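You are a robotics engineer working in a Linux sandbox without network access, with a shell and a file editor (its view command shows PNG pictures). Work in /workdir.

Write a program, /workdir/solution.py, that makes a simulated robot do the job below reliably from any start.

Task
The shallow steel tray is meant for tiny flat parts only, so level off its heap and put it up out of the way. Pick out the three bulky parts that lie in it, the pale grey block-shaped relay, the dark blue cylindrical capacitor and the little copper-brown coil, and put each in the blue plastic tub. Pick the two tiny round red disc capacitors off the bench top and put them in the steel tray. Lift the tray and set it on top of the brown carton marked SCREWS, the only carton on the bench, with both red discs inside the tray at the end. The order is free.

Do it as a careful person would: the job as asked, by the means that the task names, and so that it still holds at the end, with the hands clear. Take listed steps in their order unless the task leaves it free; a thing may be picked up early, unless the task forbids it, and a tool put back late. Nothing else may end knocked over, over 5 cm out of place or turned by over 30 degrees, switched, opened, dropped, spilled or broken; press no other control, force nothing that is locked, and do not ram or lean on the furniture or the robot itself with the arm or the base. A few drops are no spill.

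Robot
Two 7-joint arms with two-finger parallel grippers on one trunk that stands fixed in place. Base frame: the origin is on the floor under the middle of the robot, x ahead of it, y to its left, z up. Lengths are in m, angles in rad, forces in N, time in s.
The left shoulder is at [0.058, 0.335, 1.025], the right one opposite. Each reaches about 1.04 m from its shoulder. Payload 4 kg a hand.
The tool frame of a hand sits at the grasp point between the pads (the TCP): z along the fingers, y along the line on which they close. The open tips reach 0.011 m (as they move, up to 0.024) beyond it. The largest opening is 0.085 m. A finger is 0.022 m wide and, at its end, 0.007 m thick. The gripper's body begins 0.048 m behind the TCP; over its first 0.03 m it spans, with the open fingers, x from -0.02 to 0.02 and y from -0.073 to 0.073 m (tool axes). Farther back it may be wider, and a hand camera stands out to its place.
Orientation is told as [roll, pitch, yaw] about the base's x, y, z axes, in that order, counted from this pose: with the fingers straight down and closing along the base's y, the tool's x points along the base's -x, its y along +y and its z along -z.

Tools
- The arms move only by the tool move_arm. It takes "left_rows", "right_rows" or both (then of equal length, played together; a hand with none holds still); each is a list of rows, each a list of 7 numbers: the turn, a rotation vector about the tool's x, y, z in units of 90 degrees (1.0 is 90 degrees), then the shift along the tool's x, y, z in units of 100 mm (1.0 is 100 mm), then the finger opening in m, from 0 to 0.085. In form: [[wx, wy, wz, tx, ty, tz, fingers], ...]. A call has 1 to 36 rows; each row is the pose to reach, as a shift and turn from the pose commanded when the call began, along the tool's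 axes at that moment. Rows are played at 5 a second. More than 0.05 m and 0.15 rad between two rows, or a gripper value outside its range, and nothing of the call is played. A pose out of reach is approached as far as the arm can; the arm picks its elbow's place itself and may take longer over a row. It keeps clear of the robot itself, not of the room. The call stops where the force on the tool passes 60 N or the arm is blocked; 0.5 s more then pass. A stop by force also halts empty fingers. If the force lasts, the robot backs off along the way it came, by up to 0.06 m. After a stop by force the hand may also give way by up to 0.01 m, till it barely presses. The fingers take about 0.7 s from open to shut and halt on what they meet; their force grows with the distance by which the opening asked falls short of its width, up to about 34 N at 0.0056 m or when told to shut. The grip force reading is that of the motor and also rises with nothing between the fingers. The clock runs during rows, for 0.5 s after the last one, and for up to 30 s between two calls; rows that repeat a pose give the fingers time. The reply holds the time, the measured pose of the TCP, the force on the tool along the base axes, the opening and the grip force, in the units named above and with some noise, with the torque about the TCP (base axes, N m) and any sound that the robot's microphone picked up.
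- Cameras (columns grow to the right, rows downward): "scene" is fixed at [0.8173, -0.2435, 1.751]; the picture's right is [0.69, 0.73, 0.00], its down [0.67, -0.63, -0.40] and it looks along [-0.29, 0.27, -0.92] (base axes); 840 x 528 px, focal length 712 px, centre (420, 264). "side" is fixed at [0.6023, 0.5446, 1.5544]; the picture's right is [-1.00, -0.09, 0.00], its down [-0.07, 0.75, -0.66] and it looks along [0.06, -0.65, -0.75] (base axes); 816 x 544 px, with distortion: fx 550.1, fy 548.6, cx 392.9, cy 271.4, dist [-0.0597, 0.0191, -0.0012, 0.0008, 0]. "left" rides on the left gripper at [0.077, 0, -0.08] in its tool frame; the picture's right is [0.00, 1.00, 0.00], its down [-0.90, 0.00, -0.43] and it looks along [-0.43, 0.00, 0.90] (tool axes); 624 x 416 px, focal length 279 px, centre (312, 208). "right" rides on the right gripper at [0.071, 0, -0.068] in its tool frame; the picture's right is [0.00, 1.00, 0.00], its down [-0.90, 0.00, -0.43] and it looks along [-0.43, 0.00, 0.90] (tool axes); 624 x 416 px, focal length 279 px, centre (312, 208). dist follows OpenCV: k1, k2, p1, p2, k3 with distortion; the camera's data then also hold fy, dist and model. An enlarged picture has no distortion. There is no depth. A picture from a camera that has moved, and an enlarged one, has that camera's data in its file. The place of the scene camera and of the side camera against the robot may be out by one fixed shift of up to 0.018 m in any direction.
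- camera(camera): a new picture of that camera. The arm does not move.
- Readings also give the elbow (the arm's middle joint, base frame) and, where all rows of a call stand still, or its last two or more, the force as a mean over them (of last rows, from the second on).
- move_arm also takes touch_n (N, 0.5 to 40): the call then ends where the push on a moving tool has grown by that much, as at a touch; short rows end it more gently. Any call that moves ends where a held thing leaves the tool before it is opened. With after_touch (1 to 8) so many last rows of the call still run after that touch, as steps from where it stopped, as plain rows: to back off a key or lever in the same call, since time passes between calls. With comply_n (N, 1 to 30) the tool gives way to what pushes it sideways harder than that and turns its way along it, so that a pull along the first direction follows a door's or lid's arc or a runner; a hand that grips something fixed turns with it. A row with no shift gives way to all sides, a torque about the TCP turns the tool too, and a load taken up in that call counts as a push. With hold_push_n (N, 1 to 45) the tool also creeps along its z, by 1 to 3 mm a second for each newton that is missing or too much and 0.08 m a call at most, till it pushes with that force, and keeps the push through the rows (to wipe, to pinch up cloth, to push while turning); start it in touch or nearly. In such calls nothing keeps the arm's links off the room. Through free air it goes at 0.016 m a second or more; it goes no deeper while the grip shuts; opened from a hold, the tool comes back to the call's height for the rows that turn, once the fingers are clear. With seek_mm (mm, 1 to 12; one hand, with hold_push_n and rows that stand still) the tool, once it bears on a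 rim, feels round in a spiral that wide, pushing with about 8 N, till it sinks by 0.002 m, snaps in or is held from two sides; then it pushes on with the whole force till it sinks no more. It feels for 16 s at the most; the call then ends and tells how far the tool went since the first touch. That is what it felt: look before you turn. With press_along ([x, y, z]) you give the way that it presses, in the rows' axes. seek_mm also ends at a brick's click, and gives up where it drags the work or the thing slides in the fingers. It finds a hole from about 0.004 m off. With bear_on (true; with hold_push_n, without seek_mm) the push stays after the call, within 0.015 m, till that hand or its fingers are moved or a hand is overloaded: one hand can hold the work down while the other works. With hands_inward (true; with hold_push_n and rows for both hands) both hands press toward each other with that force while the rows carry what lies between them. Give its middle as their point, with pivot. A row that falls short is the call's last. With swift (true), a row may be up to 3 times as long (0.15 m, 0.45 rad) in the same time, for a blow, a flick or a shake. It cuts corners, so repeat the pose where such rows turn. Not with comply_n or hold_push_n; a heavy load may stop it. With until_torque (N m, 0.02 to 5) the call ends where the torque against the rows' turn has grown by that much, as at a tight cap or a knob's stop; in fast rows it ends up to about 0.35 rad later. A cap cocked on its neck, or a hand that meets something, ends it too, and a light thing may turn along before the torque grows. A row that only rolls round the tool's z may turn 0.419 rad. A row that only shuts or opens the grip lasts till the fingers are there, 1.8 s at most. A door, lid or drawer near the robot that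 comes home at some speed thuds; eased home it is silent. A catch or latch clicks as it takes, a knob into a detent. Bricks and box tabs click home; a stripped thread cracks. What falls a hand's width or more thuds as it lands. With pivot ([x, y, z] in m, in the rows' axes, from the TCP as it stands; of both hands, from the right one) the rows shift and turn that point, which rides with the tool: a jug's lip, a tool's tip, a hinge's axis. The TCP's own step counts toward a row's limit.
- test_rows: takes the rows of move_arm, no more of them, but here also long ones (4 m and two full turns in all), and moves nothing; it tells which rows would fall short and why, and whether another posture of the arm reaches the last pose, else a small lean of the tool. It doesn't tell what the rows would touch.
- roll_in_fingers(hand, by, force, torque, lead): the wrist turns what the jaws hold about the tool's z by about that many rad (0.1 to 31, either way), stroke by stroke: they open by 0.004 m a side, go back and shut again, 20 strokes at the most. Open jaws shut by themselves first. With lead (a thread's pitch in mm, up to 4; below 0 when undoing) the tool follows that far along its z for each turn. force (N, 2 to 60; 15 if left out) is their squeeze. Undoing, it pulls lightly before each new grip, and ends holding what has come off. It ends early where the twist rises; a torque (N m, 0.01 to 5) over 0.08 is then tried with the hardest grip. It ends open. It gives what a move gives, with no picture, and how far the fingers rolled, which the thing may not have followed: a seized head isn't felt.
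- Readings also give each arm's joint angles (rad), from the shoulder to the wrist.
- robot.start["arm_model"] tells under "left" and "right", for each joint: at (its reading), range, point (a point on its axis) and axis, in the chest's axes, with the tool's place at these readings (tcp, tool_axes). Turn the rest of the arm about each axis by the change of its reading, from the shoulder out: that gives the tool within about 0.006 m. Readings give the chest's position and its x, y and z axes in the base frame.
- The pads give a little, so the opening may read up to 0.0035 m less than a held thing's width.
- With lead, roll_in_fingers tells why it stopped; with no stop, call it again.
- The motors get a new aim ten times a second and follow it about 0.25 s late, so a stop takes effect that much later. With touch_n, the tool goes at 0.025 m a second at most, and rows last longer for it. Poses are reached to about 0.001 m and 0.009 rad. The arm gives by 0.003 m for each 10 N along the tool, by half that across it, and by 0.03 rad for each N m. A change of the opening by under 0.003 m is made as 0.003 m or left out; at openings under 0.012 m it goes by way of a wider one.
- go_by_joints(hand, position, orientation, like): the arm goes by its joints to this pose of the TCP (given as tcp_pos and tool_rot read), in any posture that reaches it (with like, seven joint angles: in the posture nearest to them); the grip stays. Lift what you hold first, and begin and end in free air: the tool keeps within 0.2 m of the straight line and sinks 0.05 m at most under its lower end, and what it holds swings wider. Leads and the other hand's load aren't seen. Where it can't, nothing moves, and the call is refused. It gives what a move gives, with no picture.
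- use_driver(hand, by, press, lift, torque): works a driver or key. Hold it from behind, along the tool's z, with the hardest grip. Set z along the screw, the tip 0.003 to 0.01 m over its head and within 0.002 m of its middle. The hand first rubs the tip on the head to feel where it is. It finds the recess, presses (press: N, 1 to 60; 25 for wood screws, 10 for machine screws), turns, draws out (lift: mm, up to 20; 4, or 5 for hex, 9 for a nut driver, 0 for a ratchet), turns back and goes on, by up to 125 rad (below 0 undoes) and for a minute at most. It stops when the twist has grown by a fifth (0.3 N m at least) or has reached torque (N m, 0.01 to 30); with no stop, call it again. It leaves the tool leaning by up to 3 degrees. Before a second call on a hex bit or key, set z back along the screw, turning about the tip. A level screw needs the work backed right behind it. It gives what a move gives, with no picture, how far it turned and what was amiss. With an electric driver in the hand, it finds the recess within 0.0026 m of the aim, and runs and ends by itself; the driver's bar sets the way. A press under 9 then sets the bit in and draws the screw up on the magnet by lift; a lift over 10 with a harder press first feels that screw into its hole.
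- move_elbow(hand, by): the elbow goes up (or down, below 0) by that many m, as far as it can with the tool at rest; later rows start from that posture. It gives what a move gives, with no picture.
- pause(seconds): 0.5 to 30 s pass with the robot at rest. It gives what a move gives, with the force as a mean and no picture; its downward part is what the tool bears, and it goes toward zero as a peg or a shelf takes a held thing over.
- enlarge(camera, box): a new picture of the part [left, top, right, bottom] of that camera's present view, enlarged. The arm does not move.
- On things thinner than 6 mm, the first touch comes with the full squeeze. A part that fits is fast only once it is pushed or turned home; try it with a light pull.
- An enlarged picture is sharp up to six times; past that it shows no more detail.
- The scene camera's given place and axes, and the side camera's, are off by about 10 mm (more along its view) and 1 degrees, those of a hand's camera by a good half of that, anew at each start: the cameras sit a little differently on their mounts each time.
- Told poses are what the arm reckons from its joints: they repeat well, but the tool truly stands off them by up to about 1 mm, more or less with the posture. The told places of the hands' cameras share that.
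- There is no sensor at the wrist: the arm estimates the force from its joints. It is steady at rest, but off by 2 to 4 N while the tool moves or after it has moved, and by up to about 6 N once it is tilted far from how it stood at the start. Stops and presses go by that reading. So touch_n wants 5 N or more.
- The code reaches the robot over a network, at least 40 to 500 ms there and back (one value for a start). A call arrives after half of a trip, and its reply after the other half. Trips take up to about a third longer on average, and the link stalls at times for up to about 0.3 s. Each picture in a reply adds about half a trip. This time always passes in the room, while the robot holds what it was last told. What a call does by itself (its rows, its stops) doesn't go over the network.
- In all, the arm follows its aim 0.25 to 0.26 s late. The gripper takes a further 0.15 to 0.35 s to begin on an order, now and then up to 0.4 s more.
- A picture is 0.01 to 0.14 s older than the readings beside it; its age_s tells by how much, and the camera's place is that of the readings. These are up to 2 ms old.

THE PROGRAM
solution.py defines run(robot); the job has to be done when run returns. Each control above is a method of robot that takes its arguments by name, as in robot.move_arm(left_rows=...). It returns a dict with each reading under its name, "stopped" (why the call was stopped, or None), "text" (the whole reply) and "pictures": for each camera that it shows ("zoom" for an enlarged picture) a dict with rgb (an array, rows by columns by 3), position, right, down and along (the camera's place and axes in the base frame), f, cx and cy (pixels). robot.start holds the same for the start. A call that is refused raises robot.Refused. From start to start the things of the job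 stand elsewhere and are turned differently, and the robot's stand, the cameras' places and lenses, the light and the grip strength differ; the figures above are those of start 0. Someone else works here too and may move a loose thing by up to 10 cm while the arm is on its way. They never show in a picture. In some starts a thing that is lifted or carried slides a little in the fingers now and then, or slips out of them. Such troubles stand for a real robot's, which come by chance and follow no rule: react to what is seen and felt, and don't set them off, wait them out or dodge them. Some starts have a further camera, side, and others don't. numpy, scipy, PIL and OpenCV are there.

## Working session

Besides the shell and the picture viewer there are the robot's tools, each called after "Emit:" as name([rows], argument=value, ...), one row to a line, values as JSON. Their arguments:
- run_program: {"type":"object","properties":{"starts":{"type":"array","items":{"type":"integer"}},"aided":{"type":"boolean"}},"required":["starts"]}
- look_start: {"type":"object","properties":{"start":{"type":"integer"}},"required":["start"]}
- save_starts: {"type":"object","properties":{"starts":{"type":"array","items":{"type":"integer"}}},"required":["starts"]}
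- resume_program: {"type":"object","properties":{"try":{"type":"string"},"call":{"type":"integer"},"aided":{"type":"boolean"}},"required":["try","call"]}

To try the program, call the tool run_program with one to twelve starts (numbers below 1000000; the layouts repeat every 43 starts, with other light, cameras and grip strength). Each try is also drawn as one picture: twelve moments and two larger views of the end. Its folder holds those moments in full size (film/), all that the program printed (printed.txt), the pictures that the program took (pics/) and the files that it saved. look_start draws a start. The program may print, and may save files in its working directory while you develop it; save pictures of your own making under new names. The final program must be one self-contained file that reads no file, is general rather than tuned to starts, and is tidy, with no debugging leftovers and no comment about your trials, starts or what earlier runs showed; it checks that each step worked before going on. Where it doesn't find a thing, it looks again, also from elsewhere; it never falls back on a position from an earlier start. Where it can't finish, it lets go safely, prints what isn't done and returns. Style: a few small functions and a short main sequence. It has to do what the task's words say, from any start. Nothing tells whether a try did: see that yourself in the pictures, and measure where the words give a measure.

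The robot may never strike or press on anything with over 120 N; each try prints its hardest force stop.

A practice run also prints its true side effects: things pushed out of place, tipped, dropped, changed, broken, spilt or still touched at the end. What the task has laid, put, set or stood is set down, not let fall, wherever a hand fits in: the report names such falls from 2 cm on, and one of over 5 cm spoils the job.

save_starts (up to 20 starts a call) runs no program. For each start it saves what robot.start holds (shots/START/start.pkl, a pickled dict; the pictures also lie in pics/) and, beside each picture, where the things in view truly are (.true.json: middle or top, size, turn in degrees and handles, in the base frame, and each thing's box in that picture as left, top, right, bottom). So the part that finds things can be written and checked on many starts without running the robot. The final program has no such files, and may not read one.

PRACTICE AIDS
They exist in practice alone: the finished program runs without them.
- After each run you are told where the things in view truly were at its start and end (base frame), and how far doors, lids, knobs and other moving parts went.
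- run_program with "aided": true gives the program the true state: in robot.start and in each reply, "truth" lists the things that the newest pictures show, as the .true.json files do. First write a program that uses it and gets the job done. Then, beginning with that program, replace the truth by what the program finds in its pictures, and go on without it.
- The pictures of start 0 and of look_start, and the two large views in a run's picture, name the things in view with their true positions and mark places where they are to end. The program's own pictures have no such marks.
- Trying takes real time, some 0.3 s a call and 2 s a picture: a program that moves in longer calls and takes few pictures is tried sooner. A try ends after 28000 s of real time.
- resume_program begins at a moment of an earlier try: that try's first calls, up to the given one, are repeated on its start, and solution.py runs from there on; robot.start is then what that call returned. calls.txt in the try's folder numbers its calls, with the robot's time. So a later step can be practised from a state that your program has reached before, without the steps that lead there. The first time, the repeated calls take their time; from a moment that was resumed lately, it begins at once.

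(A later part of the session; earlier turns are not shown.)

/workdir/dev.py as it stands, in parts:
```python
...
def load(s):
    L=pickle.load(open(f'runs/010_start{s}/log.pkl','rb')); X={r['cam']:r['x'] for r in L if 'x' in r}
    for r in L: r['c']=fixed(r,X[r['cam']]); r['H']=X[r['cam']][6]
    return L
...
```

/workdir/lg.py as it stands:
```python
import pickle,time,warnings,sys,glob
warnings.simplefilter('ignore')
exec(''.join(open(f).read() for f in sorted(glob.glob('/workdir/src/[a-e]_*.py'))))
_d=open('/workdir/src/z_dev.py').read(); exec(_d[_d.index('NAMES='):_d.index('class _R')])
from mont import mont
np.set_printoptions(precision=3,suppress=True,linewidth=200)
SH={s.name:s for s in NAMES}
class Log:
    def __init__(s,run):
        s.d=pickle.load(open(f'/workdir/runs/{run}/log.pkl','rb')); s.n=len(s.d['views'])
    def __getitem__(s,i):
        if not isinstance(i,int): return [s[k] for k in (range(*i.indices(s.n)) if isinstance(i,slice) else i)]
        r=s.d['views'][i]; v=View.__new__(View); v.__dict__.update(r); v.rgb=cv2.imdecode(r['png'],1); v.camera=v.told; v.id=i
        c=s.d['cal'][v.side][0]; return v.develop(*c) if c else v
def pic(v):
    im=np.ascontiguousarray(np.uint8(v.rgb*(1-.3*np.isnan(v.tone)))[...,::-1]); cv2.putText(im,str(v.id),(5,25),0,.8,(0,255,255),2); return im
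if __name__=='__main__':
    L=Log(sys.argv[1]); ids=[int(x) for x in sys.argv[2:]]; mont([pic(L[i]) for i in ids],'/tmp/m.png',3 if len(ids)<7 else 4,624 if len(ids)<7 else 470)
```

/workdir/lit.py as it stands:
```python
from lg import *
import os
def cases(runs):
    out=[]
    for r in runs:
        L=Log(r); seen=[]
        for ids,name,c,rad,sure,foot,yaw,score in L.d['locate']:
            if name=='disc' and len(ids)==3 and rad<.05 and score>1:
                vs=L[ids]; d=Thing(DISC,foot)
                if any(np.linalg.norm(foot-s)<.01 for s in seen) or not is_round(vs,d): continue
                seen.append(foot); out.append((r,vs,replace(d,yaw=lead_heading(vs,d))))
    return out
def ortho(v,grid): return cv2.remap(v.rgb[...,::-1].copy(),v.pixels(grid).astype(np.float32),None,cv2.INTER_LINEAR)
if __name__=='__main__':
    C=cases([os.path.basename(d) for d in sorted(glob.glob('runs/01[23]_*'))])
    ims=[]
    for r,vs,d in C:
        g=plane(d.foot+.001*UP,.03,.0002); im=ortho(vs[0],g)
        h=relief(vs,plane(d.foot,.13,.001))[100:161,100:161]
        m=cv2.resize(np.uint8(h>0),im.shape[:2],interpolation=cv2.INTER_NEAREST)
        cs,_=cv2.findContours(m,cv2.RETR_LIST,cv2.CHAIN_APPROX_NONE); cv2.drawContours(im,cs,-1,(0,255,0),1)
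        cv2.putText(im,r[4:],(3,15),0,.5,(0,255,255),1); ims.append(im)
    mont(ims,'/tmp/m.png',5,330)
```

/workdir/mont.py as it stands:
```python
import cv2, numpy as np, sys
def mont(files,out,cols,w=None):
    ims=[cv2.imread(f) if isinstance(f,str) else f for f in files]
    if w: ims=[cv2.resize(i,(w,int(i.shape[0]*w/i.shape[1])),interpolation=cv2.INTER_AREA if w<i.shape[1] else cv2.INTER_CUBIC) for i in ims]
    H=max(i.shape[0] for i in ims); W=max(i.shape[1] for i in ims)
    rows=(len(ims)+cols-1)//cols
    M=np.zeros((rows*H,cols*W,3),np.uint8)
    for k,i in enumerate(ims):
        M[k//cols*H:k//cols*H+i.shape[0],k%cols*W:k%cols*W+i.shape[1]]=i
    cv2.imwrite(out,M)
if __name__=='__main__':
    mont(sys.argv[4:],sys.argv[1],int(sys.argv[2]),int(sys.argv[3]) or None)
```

```bash
cd /workdir && cat > xr2.py <<'E'
import sys,glob,collections,numpy as np
R=[]
for a in sys.argv[1:]:
  for f in sorted(glob.glob(f'runs/{a}_*/out.txt')):
    for l in open(f):
        if "'res'" in l: R.append(dict(eval(l[l.index('{'):]),run=f[5:-8]))
G=collections.defaultdict(list)
for r in R:
    if r['kind']!='side': continue
    sk=abs((r['rel']+90)%180-90); steep=abs(r['rel'])>90
    r['s']=r['spot']*1000+r['e2'][0]*(-1 if steep else 1)
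    G[steep,sk].append(r)
for k in sorted(G):
    print('steep' if k[0] else 'shall',k[1],'%d/%d'%(sum(r['res']=='OK' for r in G[k]),len(G[k])),*['%s%.1f/%d'%({'OK':'Y','miss':'M','lift':'L','shake':'S'}[r['res']],r['s'],r['lean'])+('(%.0f)'%r['w'] if r['res']=='OK' else '[%s]'%(r['mv'] and int(r['mv']))) for r in sorted(G[k],key=lambda r:r['s'])])
E
python xr2.py 024; grep -h -c . runs/024_*/out.txt; grep -h "short\|gone\|bad touch" runs/024_*/out.txt | cut -c1-200
```

```text
shall 0 41/50 Y0.1/42(9) Y0.9/34(9) Y0.9/18(9) L1.0/34[0] Y1.0/18(9) Y1.1/34(9) Y1.3/42(9) Y1.6/42(10) Y2.1/42(9) Y2.1/42(9) Y2.1/42(9) M2.2/10[1] Y2.6/18(7) Y2.7/42(9) Y2.7/18(7) Y2.8/26(7) Y3.1/26(8) Y3.2/34(9) Y3.3/18(7) Y3.4/26(7) Y3.4/18(7) Y4.3/10(8) Y4.5/34(7) Y4.5/34(7) Y4.6/10(8) Y5.4/26(7) Y5.4/42(7) Y6.3/42(7) Y6.6/34(7) Y6.6/34(7) Y6.6/10(8) Y6.9/34(7) Y7.0/42(7) Y7.1/42(7) Y7.1/10(8) Y7.8/42(8) Y7.9/18(8) Y8.8/10(8) Y8.9/18(8) Y9.0/34(8) Y9.8/18(8) L9.9/34[0] Y9.9/18(8) M10.1/10[1] M10.6/10[41] Y10.9/34(8) M10.9/42[6] M11.2/10[1] M11.3/26[0] M11.7/42[2]
shall 12 8/18 L2.2/18[12] M3.3/10[4] M3.5/10[2] M4.1/42[2] Y4.2/42(7) Y4.2/26(7) Y4.9/42(7) L4.9/42[10] Y5.3/10(8) M5.3/26[2] Y6.0/18(8) Y6.1/34(7) Y6.3/34(7) L6.3/10[1] L6.4/26[1] Y6.8/26(7) S7.2/10[None] L7.6/18[2]
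shall 24 11/24 L1.5/10[4] M2.0/10[10] M2.0/26[2] M2.2/10[64] Y2.2/18(7) M2.2/10[1] Y2.5/18(7) Y3.0/34(9) Y4.2/26(7) Y4.5/18(7) M4.6/18[6] Y4.7/34(7) Y4.8/18(8) L4.9/18[3] Y5.1/18(8) Y5.5/26(7) M5.5/26[2] M5.9/42[5] M6.3/10[32] M6.5/42[8] Y6.9/42(7) Y7.1/42(7) L7.2/18[1] M7.9/18[24]
shall 36 6/12 Y2.4/34(10) Y2.4/42(9) M3.1/26[54] Y3.3/42(8) M3.9/26[22] Y4.1/42(7) L4.7/34[2] Y4.8/34(7) M5.1/10[5] M5.2/10[23] M5.7/10[26] Y7.1/18(8)
shall 48 2/8 M2.0/18[11] Y2.2/10(9) M2.8/26[7] M4.0/10[22] M4.6/26[32] Y5.3/34(8) M6.0/10[36] M6.3/26[25]
steep 0 19/30 Y0.2/42(9) Y2.9/18(9) Y2.9/34(8) M3.6/18[4] Y4.2/42(7) M4.6/42[1] M4.7/10[0] Y4.8/34(7) L5.0/18[0] Y5.1/26(8) Y5.1/34(7) Y5.4/34(7) M5.6/18[None] Y5.8/42(8) Y5.9/34(7) Y6.0/10(9) L6.1/10[0] M6.9/26[3] M6.9/18[1] Y7.0/42(8) Y7.3/10(8) Y7.8/18(8) Y7.9/10(8) Y8.8/34(8) L10.2/42[4] Y10.2/10(8) Y10.5/18(8) Y10.9/10(8) M11.3/42[26] M13.0/42[10]
steep 12 6/7 Y0.8/26(9) Y2.3/18(9) Y2.7/10(10) Y3.0/42(8) Y4.5/34(8) Y5.2/34(7) L5.8/10[0]
steep 24 7/7 Y2.1/34(9) Y2.4/18(10) Y3.1/26(9) Y4.7/42(8) Y5.4/42(8) Y5.7/42(7) Y6.5/42(8)
steep 36 2/5 L3.0/18[2] L3.6/18[2] L3.8/18[2] Y4.2/34(7) Y4.8/34(10)
steep 48 0/8 S2.3/42[9] M2.5/34[80] M2.8/10[4] M3.0/42[24] M4.3/18[7] M4.5/26[46] M5.5/10[14] M5.6/18[30]
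22
50
50
3
50
50
disc gone
8 bad touch 11.7 {'kind': 'len', 'rel': 90, 'lean': 10, 'along': 2, 'spot': 0.004, 'op': 0.024, 'sq': 0.012}
9 bad touch 11.6 {'kind': 'len', 'rel': 90, 'lean': 10, 'along': 2, 'spot': 0.004, 'op': 0.024, 'sq': 0.012}
10 bad touch 11.7 {'kind': 'len', 'rel': 90, 'lean': 10, 'along': 2, 'spot': 0.004, 'op': 0.024, 'sq': 0.012}
17 bad touch 4.4 {'kind': 'len', 'rel': -90, 'lean': 10, 'along': 2, 'spot': 0.004, 'op': 0.024, 'sq': 0.012}
18 bad touch 4.3 {'kind': 'len', 'rel': -90, 'lean': 10, 'along': 2, 'spot': 0.004, 'op': 0.024, 'sq': 0.012}
19 bad touch 4.4 {'kind': 'len', 'rel': -90, 'lean': 10, 'along': 2, 'spot': 0.004, 'op': 0.024, 'sq': 0.012}
20 bad touch 4.2 {'kind': 'len', 'rel': -90, 'lean': 10, 'along': 2, 'spot': 0.004, 'op': 0.024, 'sq': 0.012}
21 bad touch 4.1 {'kind': 'len', 'rel': -90, 'lean': 10, 'along': 2, 'spot': 0.004, 'op': 0.024, 'sq': 0.012}
22 bad touch 4.2 {'kind': 'len', 'rel': -90, 'lean': 10, 'along': 2, 'spot': 0.004, 'op': 0.024, 'sq': 0.012}
23 bad touch 4.0 {'kind': 'len', 'rel': -90, 'lean': 10, 'along': 2, 'spot': 0.004, 'op': 0.024, 'sq': 0.012}
24 bad touch 4.0 {'kind': 'len', 'rel': -90, 'lean': 10, 'along': 2, 'spot': 0.004, 'op': 0.024, 'sq': 0.012}
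25 bad touch 3.5 {'kind': 'len', 'rel': -90, 'lean': 10, 'along': 2, 'spot': 0.004, 'op': 0.024, 'sq': 0.012}
26 bad touch 3.4 {'kind': 'len', 'rel': -90, 'lean': 10, 'along': 2, 'spot': 0.004, 'op': 0.024, 'sq': 0.012}
27 bad touch 3.4 {'kind': 'len', 'rel': -90, 'lean': 10, 'along': 2, 'spot': 0.004, 'op': 0.024, 'sq': 0.012}
31 bad touch 3.1 {'kind': 'len', 'rel': -90, 'lean': 10, 'along': 2, 'spot': 0.004, 'op': 0.024, 'sq': 0.012}
33 bad touch 3.1 {'kind': 'len', 'rel': -90, 'lean': 10, 'along': 2, 'spot': 0.004, 'op': 0.024, 'sq': 0.012}
44 bad touch 23.2 {'kind': 'side', 'rel': 180, 'lean': 26, 'along': 0, 'spot': 0.0046, 'op': np.float64(0.0155), 'sq': 0.0055}
45 bad touch 20.4 {'kind': 'side', 'rel': 180, 'lean': 34, 'along': 0, 'spot': 0.0029, 'op': np.float64(0.0155), 'sq': 0.0055}
46 bad touch 20.9 {'kind': 'side', 'rel': 180, 'lean': 26, 'along': 0, 'spot': 0.0029, 'op': np.float64(0.0155), 'sq': 0.0055}
47 bad touch 23.7 {'kind': 'side', 'rel': 180, 'lean': 10, 'along': 0, 'spot': 0.0031, 'op': np.float64(0.0155), 'sq': 0.0055}
48 bad touch 17.5 {'kind': 'side', 'rel': 180, 'lean': 34, 'along': 0, 'spot': 0.0029, 'op': np.float64(0.0155), 'sq': 0.0055}
49 bad touch 21.3 {'kind': 'side', 'rel': 180, 'lean': 18, 'along': 0, 'spot': 0.0058, 'op': np.float64(0.0155), 'sq': 0.0055}
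disc gone
```

```bash
cd /workdir && python - <<'E'
import glob,numpy as np,re
for f in sorted(glob.glob('runs/024_*/joints.txt')):
    J=np.array([eval(l[:l.index(']')+1]) for l in open(f) if l.startswith('[')])
    print(f[5:18],len(J),J.min(0),J.max(0),sum('reach' in l for l in open(f)))
import pickle
s=pickle.load(open(sorted(glob.glob('shots/*/start.pkl'))[0],'rb'))
print(np.round(s['arm_model']['left']['range'],2).tolist())
E
cat lit3.py; grep -n "!!" runs/021_start59/dev.txt | head -20 | cut -c1-250
```

```text
024_start101/ 226 [-0.74  0.59 -0.9   1.01 -0.85 -0.26 -1.29] [0.93 1.21 1.02 1.88 0.3  1.08 1.48] 0
024_start144/ 461 [-0.69  0.55 -0.76  0.88 -0.35 -0.04 -1.17] [0.74 1.21 0.71 1.84 0.14 1.21 1.57] 0
024_start15/j 584 [-0.88  0.53 -1.21  0.91 -0.79 -0.3  -1.77] [0.96 1.41 1.31 1.94 1.06 1.17 2.  ] 0
024_start187/ 30 [-0.37  0.68 -0.74  0.96  0.18  0.44 -1.09] [0.17 1.13 0.01 1.6  0.49 1.1  0.68] 0
024_start230/ 588 [-0.84  0.68 -1.09  0.82 -1.11 -0.44 -1.9 ] [0.87 1.31 0.99 1.96 1.2  1.35 1.6 ] 0
024_start58/j 545 [-0.78  0.66 -1.02  0.86 -0.58 -0.36 -1.85] [0.92 1.31 1.02 2.   0.67 1.22 1.56] 0
[[-3.05, 3.05], [-2.2, 2.2], [-3.05, 3.05], [0.03, 2.53], [-3.05, 3.05], [-2.04, 2.04], [-3.05, 3.05]]
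from lit import *
import lg
S={}; _c=lg.cheapest
def ch(*a):
    o=_c(*a); S["c"]=o[0]; S["m"]=min(S.get("m",99),o[0]); return o
lg.cheapest=ch
def boxes(truth,d):
    o={}
    for t in truth:
        if 'size' in t and 'yaw' in t and 'foot_top_z' in t and max(t['size'])<.035 and 0.0055<np.hypot(*(t['centre']-d.foot)[:2])<.06: o[tuple(t['centre'])]=t
    return list(o.values())
def clearance(pts,t):
    a=np.radians(t['yaw']); p=(pts-t['centre'])@Rotation.from_euler('z',a).as_matrix()
    return np.linalg.norm((abs(p)-np.array(t['size'])/2).clip(0),axis=1).min()
class A(Arm):
    def __init__(s,side='left'): s.sign=1 if side=='left' else -1; s.shoulder=np.array([.058,.335*s.sign,1.025])
def show(C,only=None):
  ims=[]
  for r,vs,d in C:
    t0=time.time(); T=Terrain(d.foot,[],vs,d); p,g=plan_pick(A(),T,d,[]); c=S.pop("m"); t0=time.time()-t0
    G=plane(d.foot+.001*UP,.03,.0002); im=ortho(vs[0],G)
    for lay,col in ((3,(0,255,0)),(22,(255,255,0))):
        m=cv2.resize(np.uint8(T.crowding[lay]>3)[100:161,100:161],(305,305),interpolation=cv2.INTER_NEAREST)[2:-2,2:-2]
        cs,_=cv2.findContours(m,cv2.RETR_LIST,cv2.CHAIN_APPROX_NONE); cv2.drawContours(im,cs,-1,col,1)
    if p is None: print(r,'NO PLAN'); continue
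    pts=apply(p,np.vstack([gripper(g.width+g.slack),*fingers(g.width)[:4]]))
    for q in pts[pts[:,2]<d.foot[2]+.0065]:
        cv2.circle(im,tuple(int(x) for x in ((q-d.foot)[1::-1]/.0002+150)),1,(0,0,255) if q[2]<d.foot[2]+.003 else (255,0,0),-1)
    dense=np.vstack([block((-.011,g.width/2,tip(g.width)),(.011,(g.width+g.slack)/2+.007,tip(g.width)-.012),.0005)*(1,s,1) for s in(1,-1)]+[gripper(g.width+g.slack)])
    dense=apply(p,dense); dense[:,2]+=.76-d.foot[2]
    cl=sorted((clearance(dense,t),t['name']) for t in boxes([t for v in vs for t in v.truth],d))
    h,l,_=Rotation.from_matrix(p[:3,:3]*(1,-1,-1)).as_euler('ZYX',degrees=True)
    txt='%s c%.2f l%.0f w%.0f+%.0f'%(r[4:],c,-l,g.width*1e3,g.slack*1e3); t2='%.1f %s'%(cl[0][0]*1e3,cl[0][1]) if cl else ''
    if only and c<only and not (cl and cl[0][0]<.003): continue
    print(txt,t2,'%.1fs'%t0)
    cv2.putText(im,txt,(3,15),0,.5,(0,255,255),1);cv2.putText(im,t2,(3,295),0,.5,(0,255,255),1); ims.append(im)
  mont(ims,'/tmp/m.png',6,301)
if __name__=='__main__':
    show(cases([os.path.basename(d) for a in sys.argv[2:] for d in sorted(glob.glob('runs/%s*'%a)) if __import__('os').path.exists(d+'/log.pkl')]),float(sys.argv[1]))
94:      !! 152 ['left hand out of reach, approached as far as the arm can: row 20 (row 20: joint 1 at its end (1 is at the shou']
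96:      !! 154 ['left hand out of reach, approached as far as the arm can: row 1 (row 1: joint 1 at its end (1 is at the should']
97:      !! 155 ['left hand out of reach, approached as far as the arm can: row 4 (row 4: joint 1 at its end (1 is at the should']
98:      !! 156 ['left hand out of reach, approached as far as the arm can: row 1 (row 1: joint 1 at its end (1 is at the should']
99:      !! 157 ['left hand out of reach, approached as far as the arm can: row 1 (row 1: joint 1 at its end (1 is at the should']
```

```bash
cd /workdir; sed -n 84,100p runs/021_start59/dev.txt | cut -c1-200; sed -n 140,156p runs/021_start59/calls.txt | cut -c1-200; ls runs/021_start59; cat lit.py | head -40; cat lg.py
```

```text
    v48+3 r0.04    disc 1.31 @(0.800 0.400 0.760 -180) err(0.8 -0.3 80)
[142 262s] is_round True cpu 0.0
[142 262s] lead_heading disc 1.31 @(0.800 0.400 0.760 100) err(0.8 -0.3 0) cpu 0.0
[142 262s] plan_pick disc cost 0.66 (0.804 0.405 0.785) h10 l7 r-0 w0.0165+0.0075 spot (0.004, 0) cpu 0.0
    v51+1 r0.02    disc 1.31 @(0.800 0.400 0.760 -180) err(1.3 -0.1 80)
[146 268s] confirm disc [0.5 0.2] 1.35 1.31 cpu 0.0
[148 273s] touch_down -0.6 mm F[0.4, -1.1, 0.5] cpu 0.0
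[150 277s] set_fingers 0.0120 -> 0.0163 f8 cpu 0.0
[151 279s] pick disc HELD 0.0163 cpu 0.7
[151 279s] plan_put cost 0.00 (0.689 -0.008 0.790) h-25 l8 r-0 cpu 0.1
      !! 152 ['left hand out of reach, approached as far as the arm can: row 20 (row 20: joint 1 at its end (1 is at the shou']
[153 284s] confirm tray [0. 0.] 1.29 1.29 cpu 0.1
      !! 154 ['left hand out of reach, approached as far as the arm can: row 1 (row 1: joint 1 at its end (1 is at the should']
      !! 155 ['left hand out of reach, approached as far as the arm can: row 4 (row 4: joint 1 at its end (1 is at the should']
      !! 156 ['left hand out of reach, approached as far as the arm can: row 1 (row 1: joint 1 at its end (1 is at the should']
      !! 157 ['left hand out of reach, approached as far as the arm can: row 1 (row 1: joint 1 at its end (1 is at the should']
[160 305s] touch_down 0.1 mm F[0.4, -1.9, 0.7] cpu 0.0
140 259.9 s enlarge
141 261.9 s move_arm
142 262.1 s enlarge
143 263.8 s move_arm
144 266.2 s move_arm
145 267.8 s move_arm
146 267.9 s enlarge
147 270.9 s move_arm
148 273.4 s move_arm
149 274.7 s move_arm
150 276.8 s move_arm
151 278.7 s move_arm
152 283.8 s move_arm
153 283.9 s camera
154 285.0 s move_arm
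155 286.5 s move_arm
156 287.4 s move_arm
calls.txt
dev.txt
film
film.png
log.pkl
pics
printed.txt
solution.py
from lg import *
import os
def cases(runs):
    out=[]
    for r in runs:
        L=Log(r); seen=[]
        for ids,name,c,rad,sure,foot,yaw,score in L.d['locate']:
            if name=='disc' and len(ids)==3 and rad<.05 and score>1:
                vs=L[ids]; d=Thing(DISC,foot)
                if any(np.linalg.norm(foot-s)<.01 for s in seen) or not is_round(vs,d): continue
                seen.append(foot); out.append((r,vs,replace(d,yaw=lead_heading(vs,d))))
    return out
def ortho(v,grid): return cv2.remap(v.rgb[...,::-1].copy(),v.pixels(grid).astype(np.float32),None,cv2.INTER_LINEAR)
if __name__=='__main__':
    C=cases([os.path.basename(d) for d in sorted(glob.glob('runs/01[23]_*'))])
    ims=[]
    for r,vs,d in C:
        g=plane(d.foot+.001*UP,.03,.0002); im=ortho(vs[0],g)
        h=relief(vs,plane(d.foot,.13,.001))[100:161,100:161]
        m=cv2.resize(np.uint8(h>0),im.shape[:2],interpolation=cv2.INTER_NEAREST)
        cs,_=cv2.findContours(m,cv2.RETR_LIST,cv2.CHAIN_APPROX_NONE); cv2.drawContours(im,cs,-1,(0,255,0),1)
        cv2.putText(im,r[4:],(3,15),0,.5,(0,255,255),1); ims.append(im)
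    mont(ims,'/tmp/m.png',5,330)
import pickle,time,warnings,sys,glob
warnings.simplefilter('ignore')
exec(''.join(open(f).read() for f in sorted(glob.glob('/workdir/src/[a-e]_*.py'))))
_d=open('/workdir/src/z_dev.py').read(); exec(_d[_d.index('NAMES='):_d.index('class _R')])
from mont import mont
np.set_printoptions(precision=3,suppress=True,linewidth=200)
SH={s.name:s for s in NAMES}
class Log:
    def __init__(s,run):
        s.d=pickle.load(open(f'/workdir/runs/{run}/log.pkl','rb')); s.n=len(s.d['views'])
    def __getitem__(s,i):
        if not isinstance(i,int): return [s[k] for k in (range(*i.indices(s.n)) if isinstance(i,slice) else i)]
        r=s.d['views'][i]; v=View.__new__(View); v.__dict__.update(r); v.rgb=cv2.imdecode(r['png'],1); v.camera=v.told; v.id=i
        c=s.d['cal'][v.side][0]; return v.develop(*c) if c else v
def pic(v):
    im=np.ascontiguousarray(np.uint8(v.rgb*(1-.3*np.isnan(v.tone)))[...,::-1]); cv2.putText(im,str(v.id),(5,25),0,.8,(0,255,255),2); return im
if __name__=='__main__':
    L=Log(sys.argv[1]); ids=[int(x) for x in sys.argv[2:]]; mont([pic(L[i]) for i in ids],'/tmp/m.png',3 if len(ids)<7 else 4,624 if len(ids)<7 else 470)
```

```bash
cd /workdir && python - <<'E'
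import glob,numpy as np
R=[eval(l[l.index('{'):]) for f in sorted(glob.glob('runs/024_*/out.txt')) for l in open(f) if "'res'" in l]
for res in('miss','lift','shake','OK'):
    print(res,*sorted((r['w'],round(r['g'])) for r in R if r['res']==res and r['kind']=='side'))
print([(r['res'],r['w'],r['g'],r['T']) for r in R if r['kind']=='len'])
for lo,hi in((-2,-.3),(-.3,.3),(.3,.7),(.7,1.1),(1.1,3)):
    S=[r for r in R if r['kind']=='side' and lo<=r['T']<hi]; print(lo,hi,sum(r['res']=='OK' for r in S),len(S))
for lo,hi in((-2,1),(1,2),(2,3),(3,4),(4,9)):
    S=[r for r in R if r['kind']=='side' and lo<=r['F']<hi]; print('F',lo,hi,sum(r['res']=='OK' for r in S),len(S))
E
```

```text
miss (0.0, 12) (3.6, 13) (4.0, 2) (4.1, 16) (4.3, 1) (4.8, 0) (4.8, 0) (4.9, 0) (5.1, 0) (5.1, 0) (5.1, 0) (5.2, 0) (5.2, 0) (5.2, 0) (5.2, 0) (5.2, 0) (5.3, 0) (5.3, 1) (5.5, 0) (5.6, 0) (5.6, 0) (5.6, 0) (5.6, 0) (5.6, 0) (5.6, 1) (5.7, 1) (5.9, 0) (5.9, 0) (5.9, 0) (5.9, 1) (5.9, 1) (5.9, 1) (5.9, 2) (6.0, 0) (6.0, 0) (6.0, 0) (6.3, 0) (6.4, 1) (6.4, 2) (6.4, 23) (6.5, 0) (6.5, 0) (6.5, 0) (6.5, 2) (6.5, 2) (6.5, 3) (10.8, 1)
lift (6.7, 18) (6.8, 6) (6.9, 19) (7.2, 21) (7.3, 4) (7.5, 5) (7.5, 24) (7.6, 4) (7.6, 4) (7.8, 8) (8.1, 4) (8.1, 4) (8.1, 5) (8.4, 4) (8.9, 15) (9.2, 23) (9.6, 14) (9.7, 15)
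shake (7.9, 20) (8.9, 6)
OK (6.7, 3) (6.7, 4) (6.7, 4) (6.7, 5) (6.7, 24) (6.8, 4) (6.8, 5) (6.8, 10) (6.8, 16) (6.8, 20) (6.8, 25) (6.8, 26) (6.8, 26) (6.9, 22) (7.0, 4) (7.0, 5) (7.0, 5) (7.0, 6) (7.0, 18) (7.0, 28) (7.0, 29) (7.2, 4) (7.2, 5) (7.2, 5) (7.2, 18) (7.2, 24) (7.2, 25) (7.2, 25) (7.2, 27) (7.3, 3) (7.3, 3) (7.3, 4) (7.3, 4) (7.3, 5) (7.3, 5) (7.3, 6) (7.3, 18) (7.3, 19) (7.3, 19) (7.3, 21) (7.5, 6) (7.6, 4) (7.6, 21) (7.8, 6) (7.8, 6) (7.8, 7) (7.8, 8) (7.8, 15) (7.8, 22) (8.0, 4) (8.0, 5) (8.1, 3) (8.1, 4) (8.1, 5) (8.1, 5) (8.1, 5) (8.1, 5) (8.1, 6) (8.1, 7) (8.1, 7) (8.1, 8) (8.1, 16) (8.1, 18) (8.1, 23) (8.1, 23) (8.1, 24) (8.1, 24) (8.1, 24) (8.1, 24) (8.1, 25) (8.1, 26) (8.5, 7) (8.5, 9) (8.5, 10) (8.5, 23) (8.5, 25) (8.7, 18) (8.7, 24) (8.8, 20) (8.8, 22) (8.8, 22) (8.9, 7) (8.9, 8) (8.9, 25) (9.2, 8) (9.2, 9) (9.2, 12) (9.2, 13) (9.2, 13) (9.2, 15) (9.2, 18) (9.2, 21) (9.2, 22) (9.2, 22) (9.2, 23) (9.2, 24) (9.2, 25) (9.6, 16) (9.6, 22) (9.6, 24) (9.7, 9) (9.9, 15)
[('lift', 16.3, 13.6, 2.0), ('OK', 16.3, 14.1, 0.9), ('lift', 14.0, 5.3, 2.8), ('miss', 12.0, 0.9, 2.7), ('miss', 12.9, 5.8, 2.5), ('miss', 12.9, 1.9, 2.8), ('miss', 12.4, 1.3, 2.7), ('lift', 14.7, 7.4, 2.8), ('miss', 12.9, 3.2, 2.8), ('lift', 15.2, 7.9, 2.3), ('lift', 14.0, 6.7, 2.6), ('lift', 15.2, 7.6, 2.3), ('lift', 14.5, 7.0, 2.6), ('miss', 13.1, 3.0, 2.5), ('lift', 13.6, 4.8, 2.6), ('lift', 15.6, 10.1, 2.2), ('miss', 12.4, 2.0, 2.6), ('lift', 15.2, 8.9, 2.2), ('miss', 12.9, 2.0, 2.7), ('miss', 11.3, 1.6, 2.5), ('miss', 11.5, 1.9, 2.7), ('lift', 15.2, 8.5, 2.2), ('OK', 16.3, 16.9, 0.3), ('miss', 12.6, 3.5, 1.9), ('OK', 15.9, 13.2, 1.6), ('OK', 16.4, 18.3, 0.8), ('OK', 16.4, 18.3, 2.3), ('OK', 16.4, 18.2, 1.1), ('OK', 16.4, 17.4, 0.9), ('lift', 15.7, 6.7, 0.1), ('OK', 16.5, 11.4, -1.2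), ('OK', 16.5, 10.0, -1.3)]
-2 -0.3 28 47
-0.3 0.3 18 29
0.3 0.7 11 20
0.7 1.1 39 60
1.1 3 6 13
F -2 1 5 8
F 1 2 17 30
F 2 3 36 61
F 3 4 34 55
F 4 9 10 15
```

```bash
cd /workdir && python - <<'E'
import glob,numpy as np
R=[eval(l[l.index('{'):]) for r in ('022','023','024') for f in sorted(glob.glob(f'runs/{r}_*/out.txt')) for l in open(f) if "'res'" in l]
print(sorted((r['g2'],r['w2']) for r in R if r['res']=='OK')[:12])
E
grep -n "plan_put\|LOST\|plan_pick cap\|pick cap" runs/021_start72/dev.txt | cut -c1-150 | head; grep -m3 "carton\|tub \|tray " runs/021_start72/dev.txt | cut -c1-120; ls shots | head -50 | tr '\n' ' '
```

```text
[(2.8, 6.7), (3.0, 7.3), (3.2, 6.8), (3.6, 7.0), (3.9, 7.6), (3.9, 8.1), (4.0, 8.1), (4.1, 6.7), (4.1, 7.2), (4.2, 7.2), (4.2, 7.3), (4.2, 7.3)]
22:[46 81s] plan_put cost 0.51 (0.687 -0.286 0.791) h63 l17 r-0 cpu 0.3
24:      !! LOST relay 47 (0.698 -0.236 0.909) h49 l16 r1 0.0
38:[70 117s] plan_put cost 0.39 (0.692 -0.288 0.793) h53 l20 r-0 cpu 0.3
62:[100 167s] plan_put cost 0.24 (0.626 -0.280 0.794) h3 l7 r0 cpu 0.2
80:[121 198s] plan_pick capacitor cost 1.04 (0.700 -0.016 0.790) h94 l38 r10 w0.0145+0.0050 spot (0, 0) cpu 0.1
85:[130 216s] pick capacitor HELD 0.0145 cpu 1.1
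86:[130 216s] plan_put cost 0.10 (0.650 -0.282 0.797) h-47 l28 r10 cpu 0.2
88:      !! LOST capacitor 132 (0.634 -0.240 0.907) h-28 l22 r4 0.0
133:[234 386s] plan_put cost 0.00 (0.727 -0.005 0.789) h-25 l38 r0 cpu 0.1
155:      !! LOST disc 264 (0.756 0.324 0.795) h-22 l28 r0 0.006
    v0+6 r0.42    carton 0.90 @(0.869 -0.264 0.758 37) err(0.0 1.0 1)
    v6+3 r0.13    carton 1.16 @(0.870 -0.265 0.758 36) err(1.0 0.5 0)
    v0+6 r0.42    tub 0.98 @(0.666 -0.285 0.758 173) err(0.5 0.5 0)
0 1 10 11 12 13 14 15 16 17 18 19 2 20 21 22 23 24 25 26 27 28 29 3 30 31 32 33 34 35 36 37 38 39 4 40 41 42 43 44 45 46 47 48 49 5 50 51 52 53 
```

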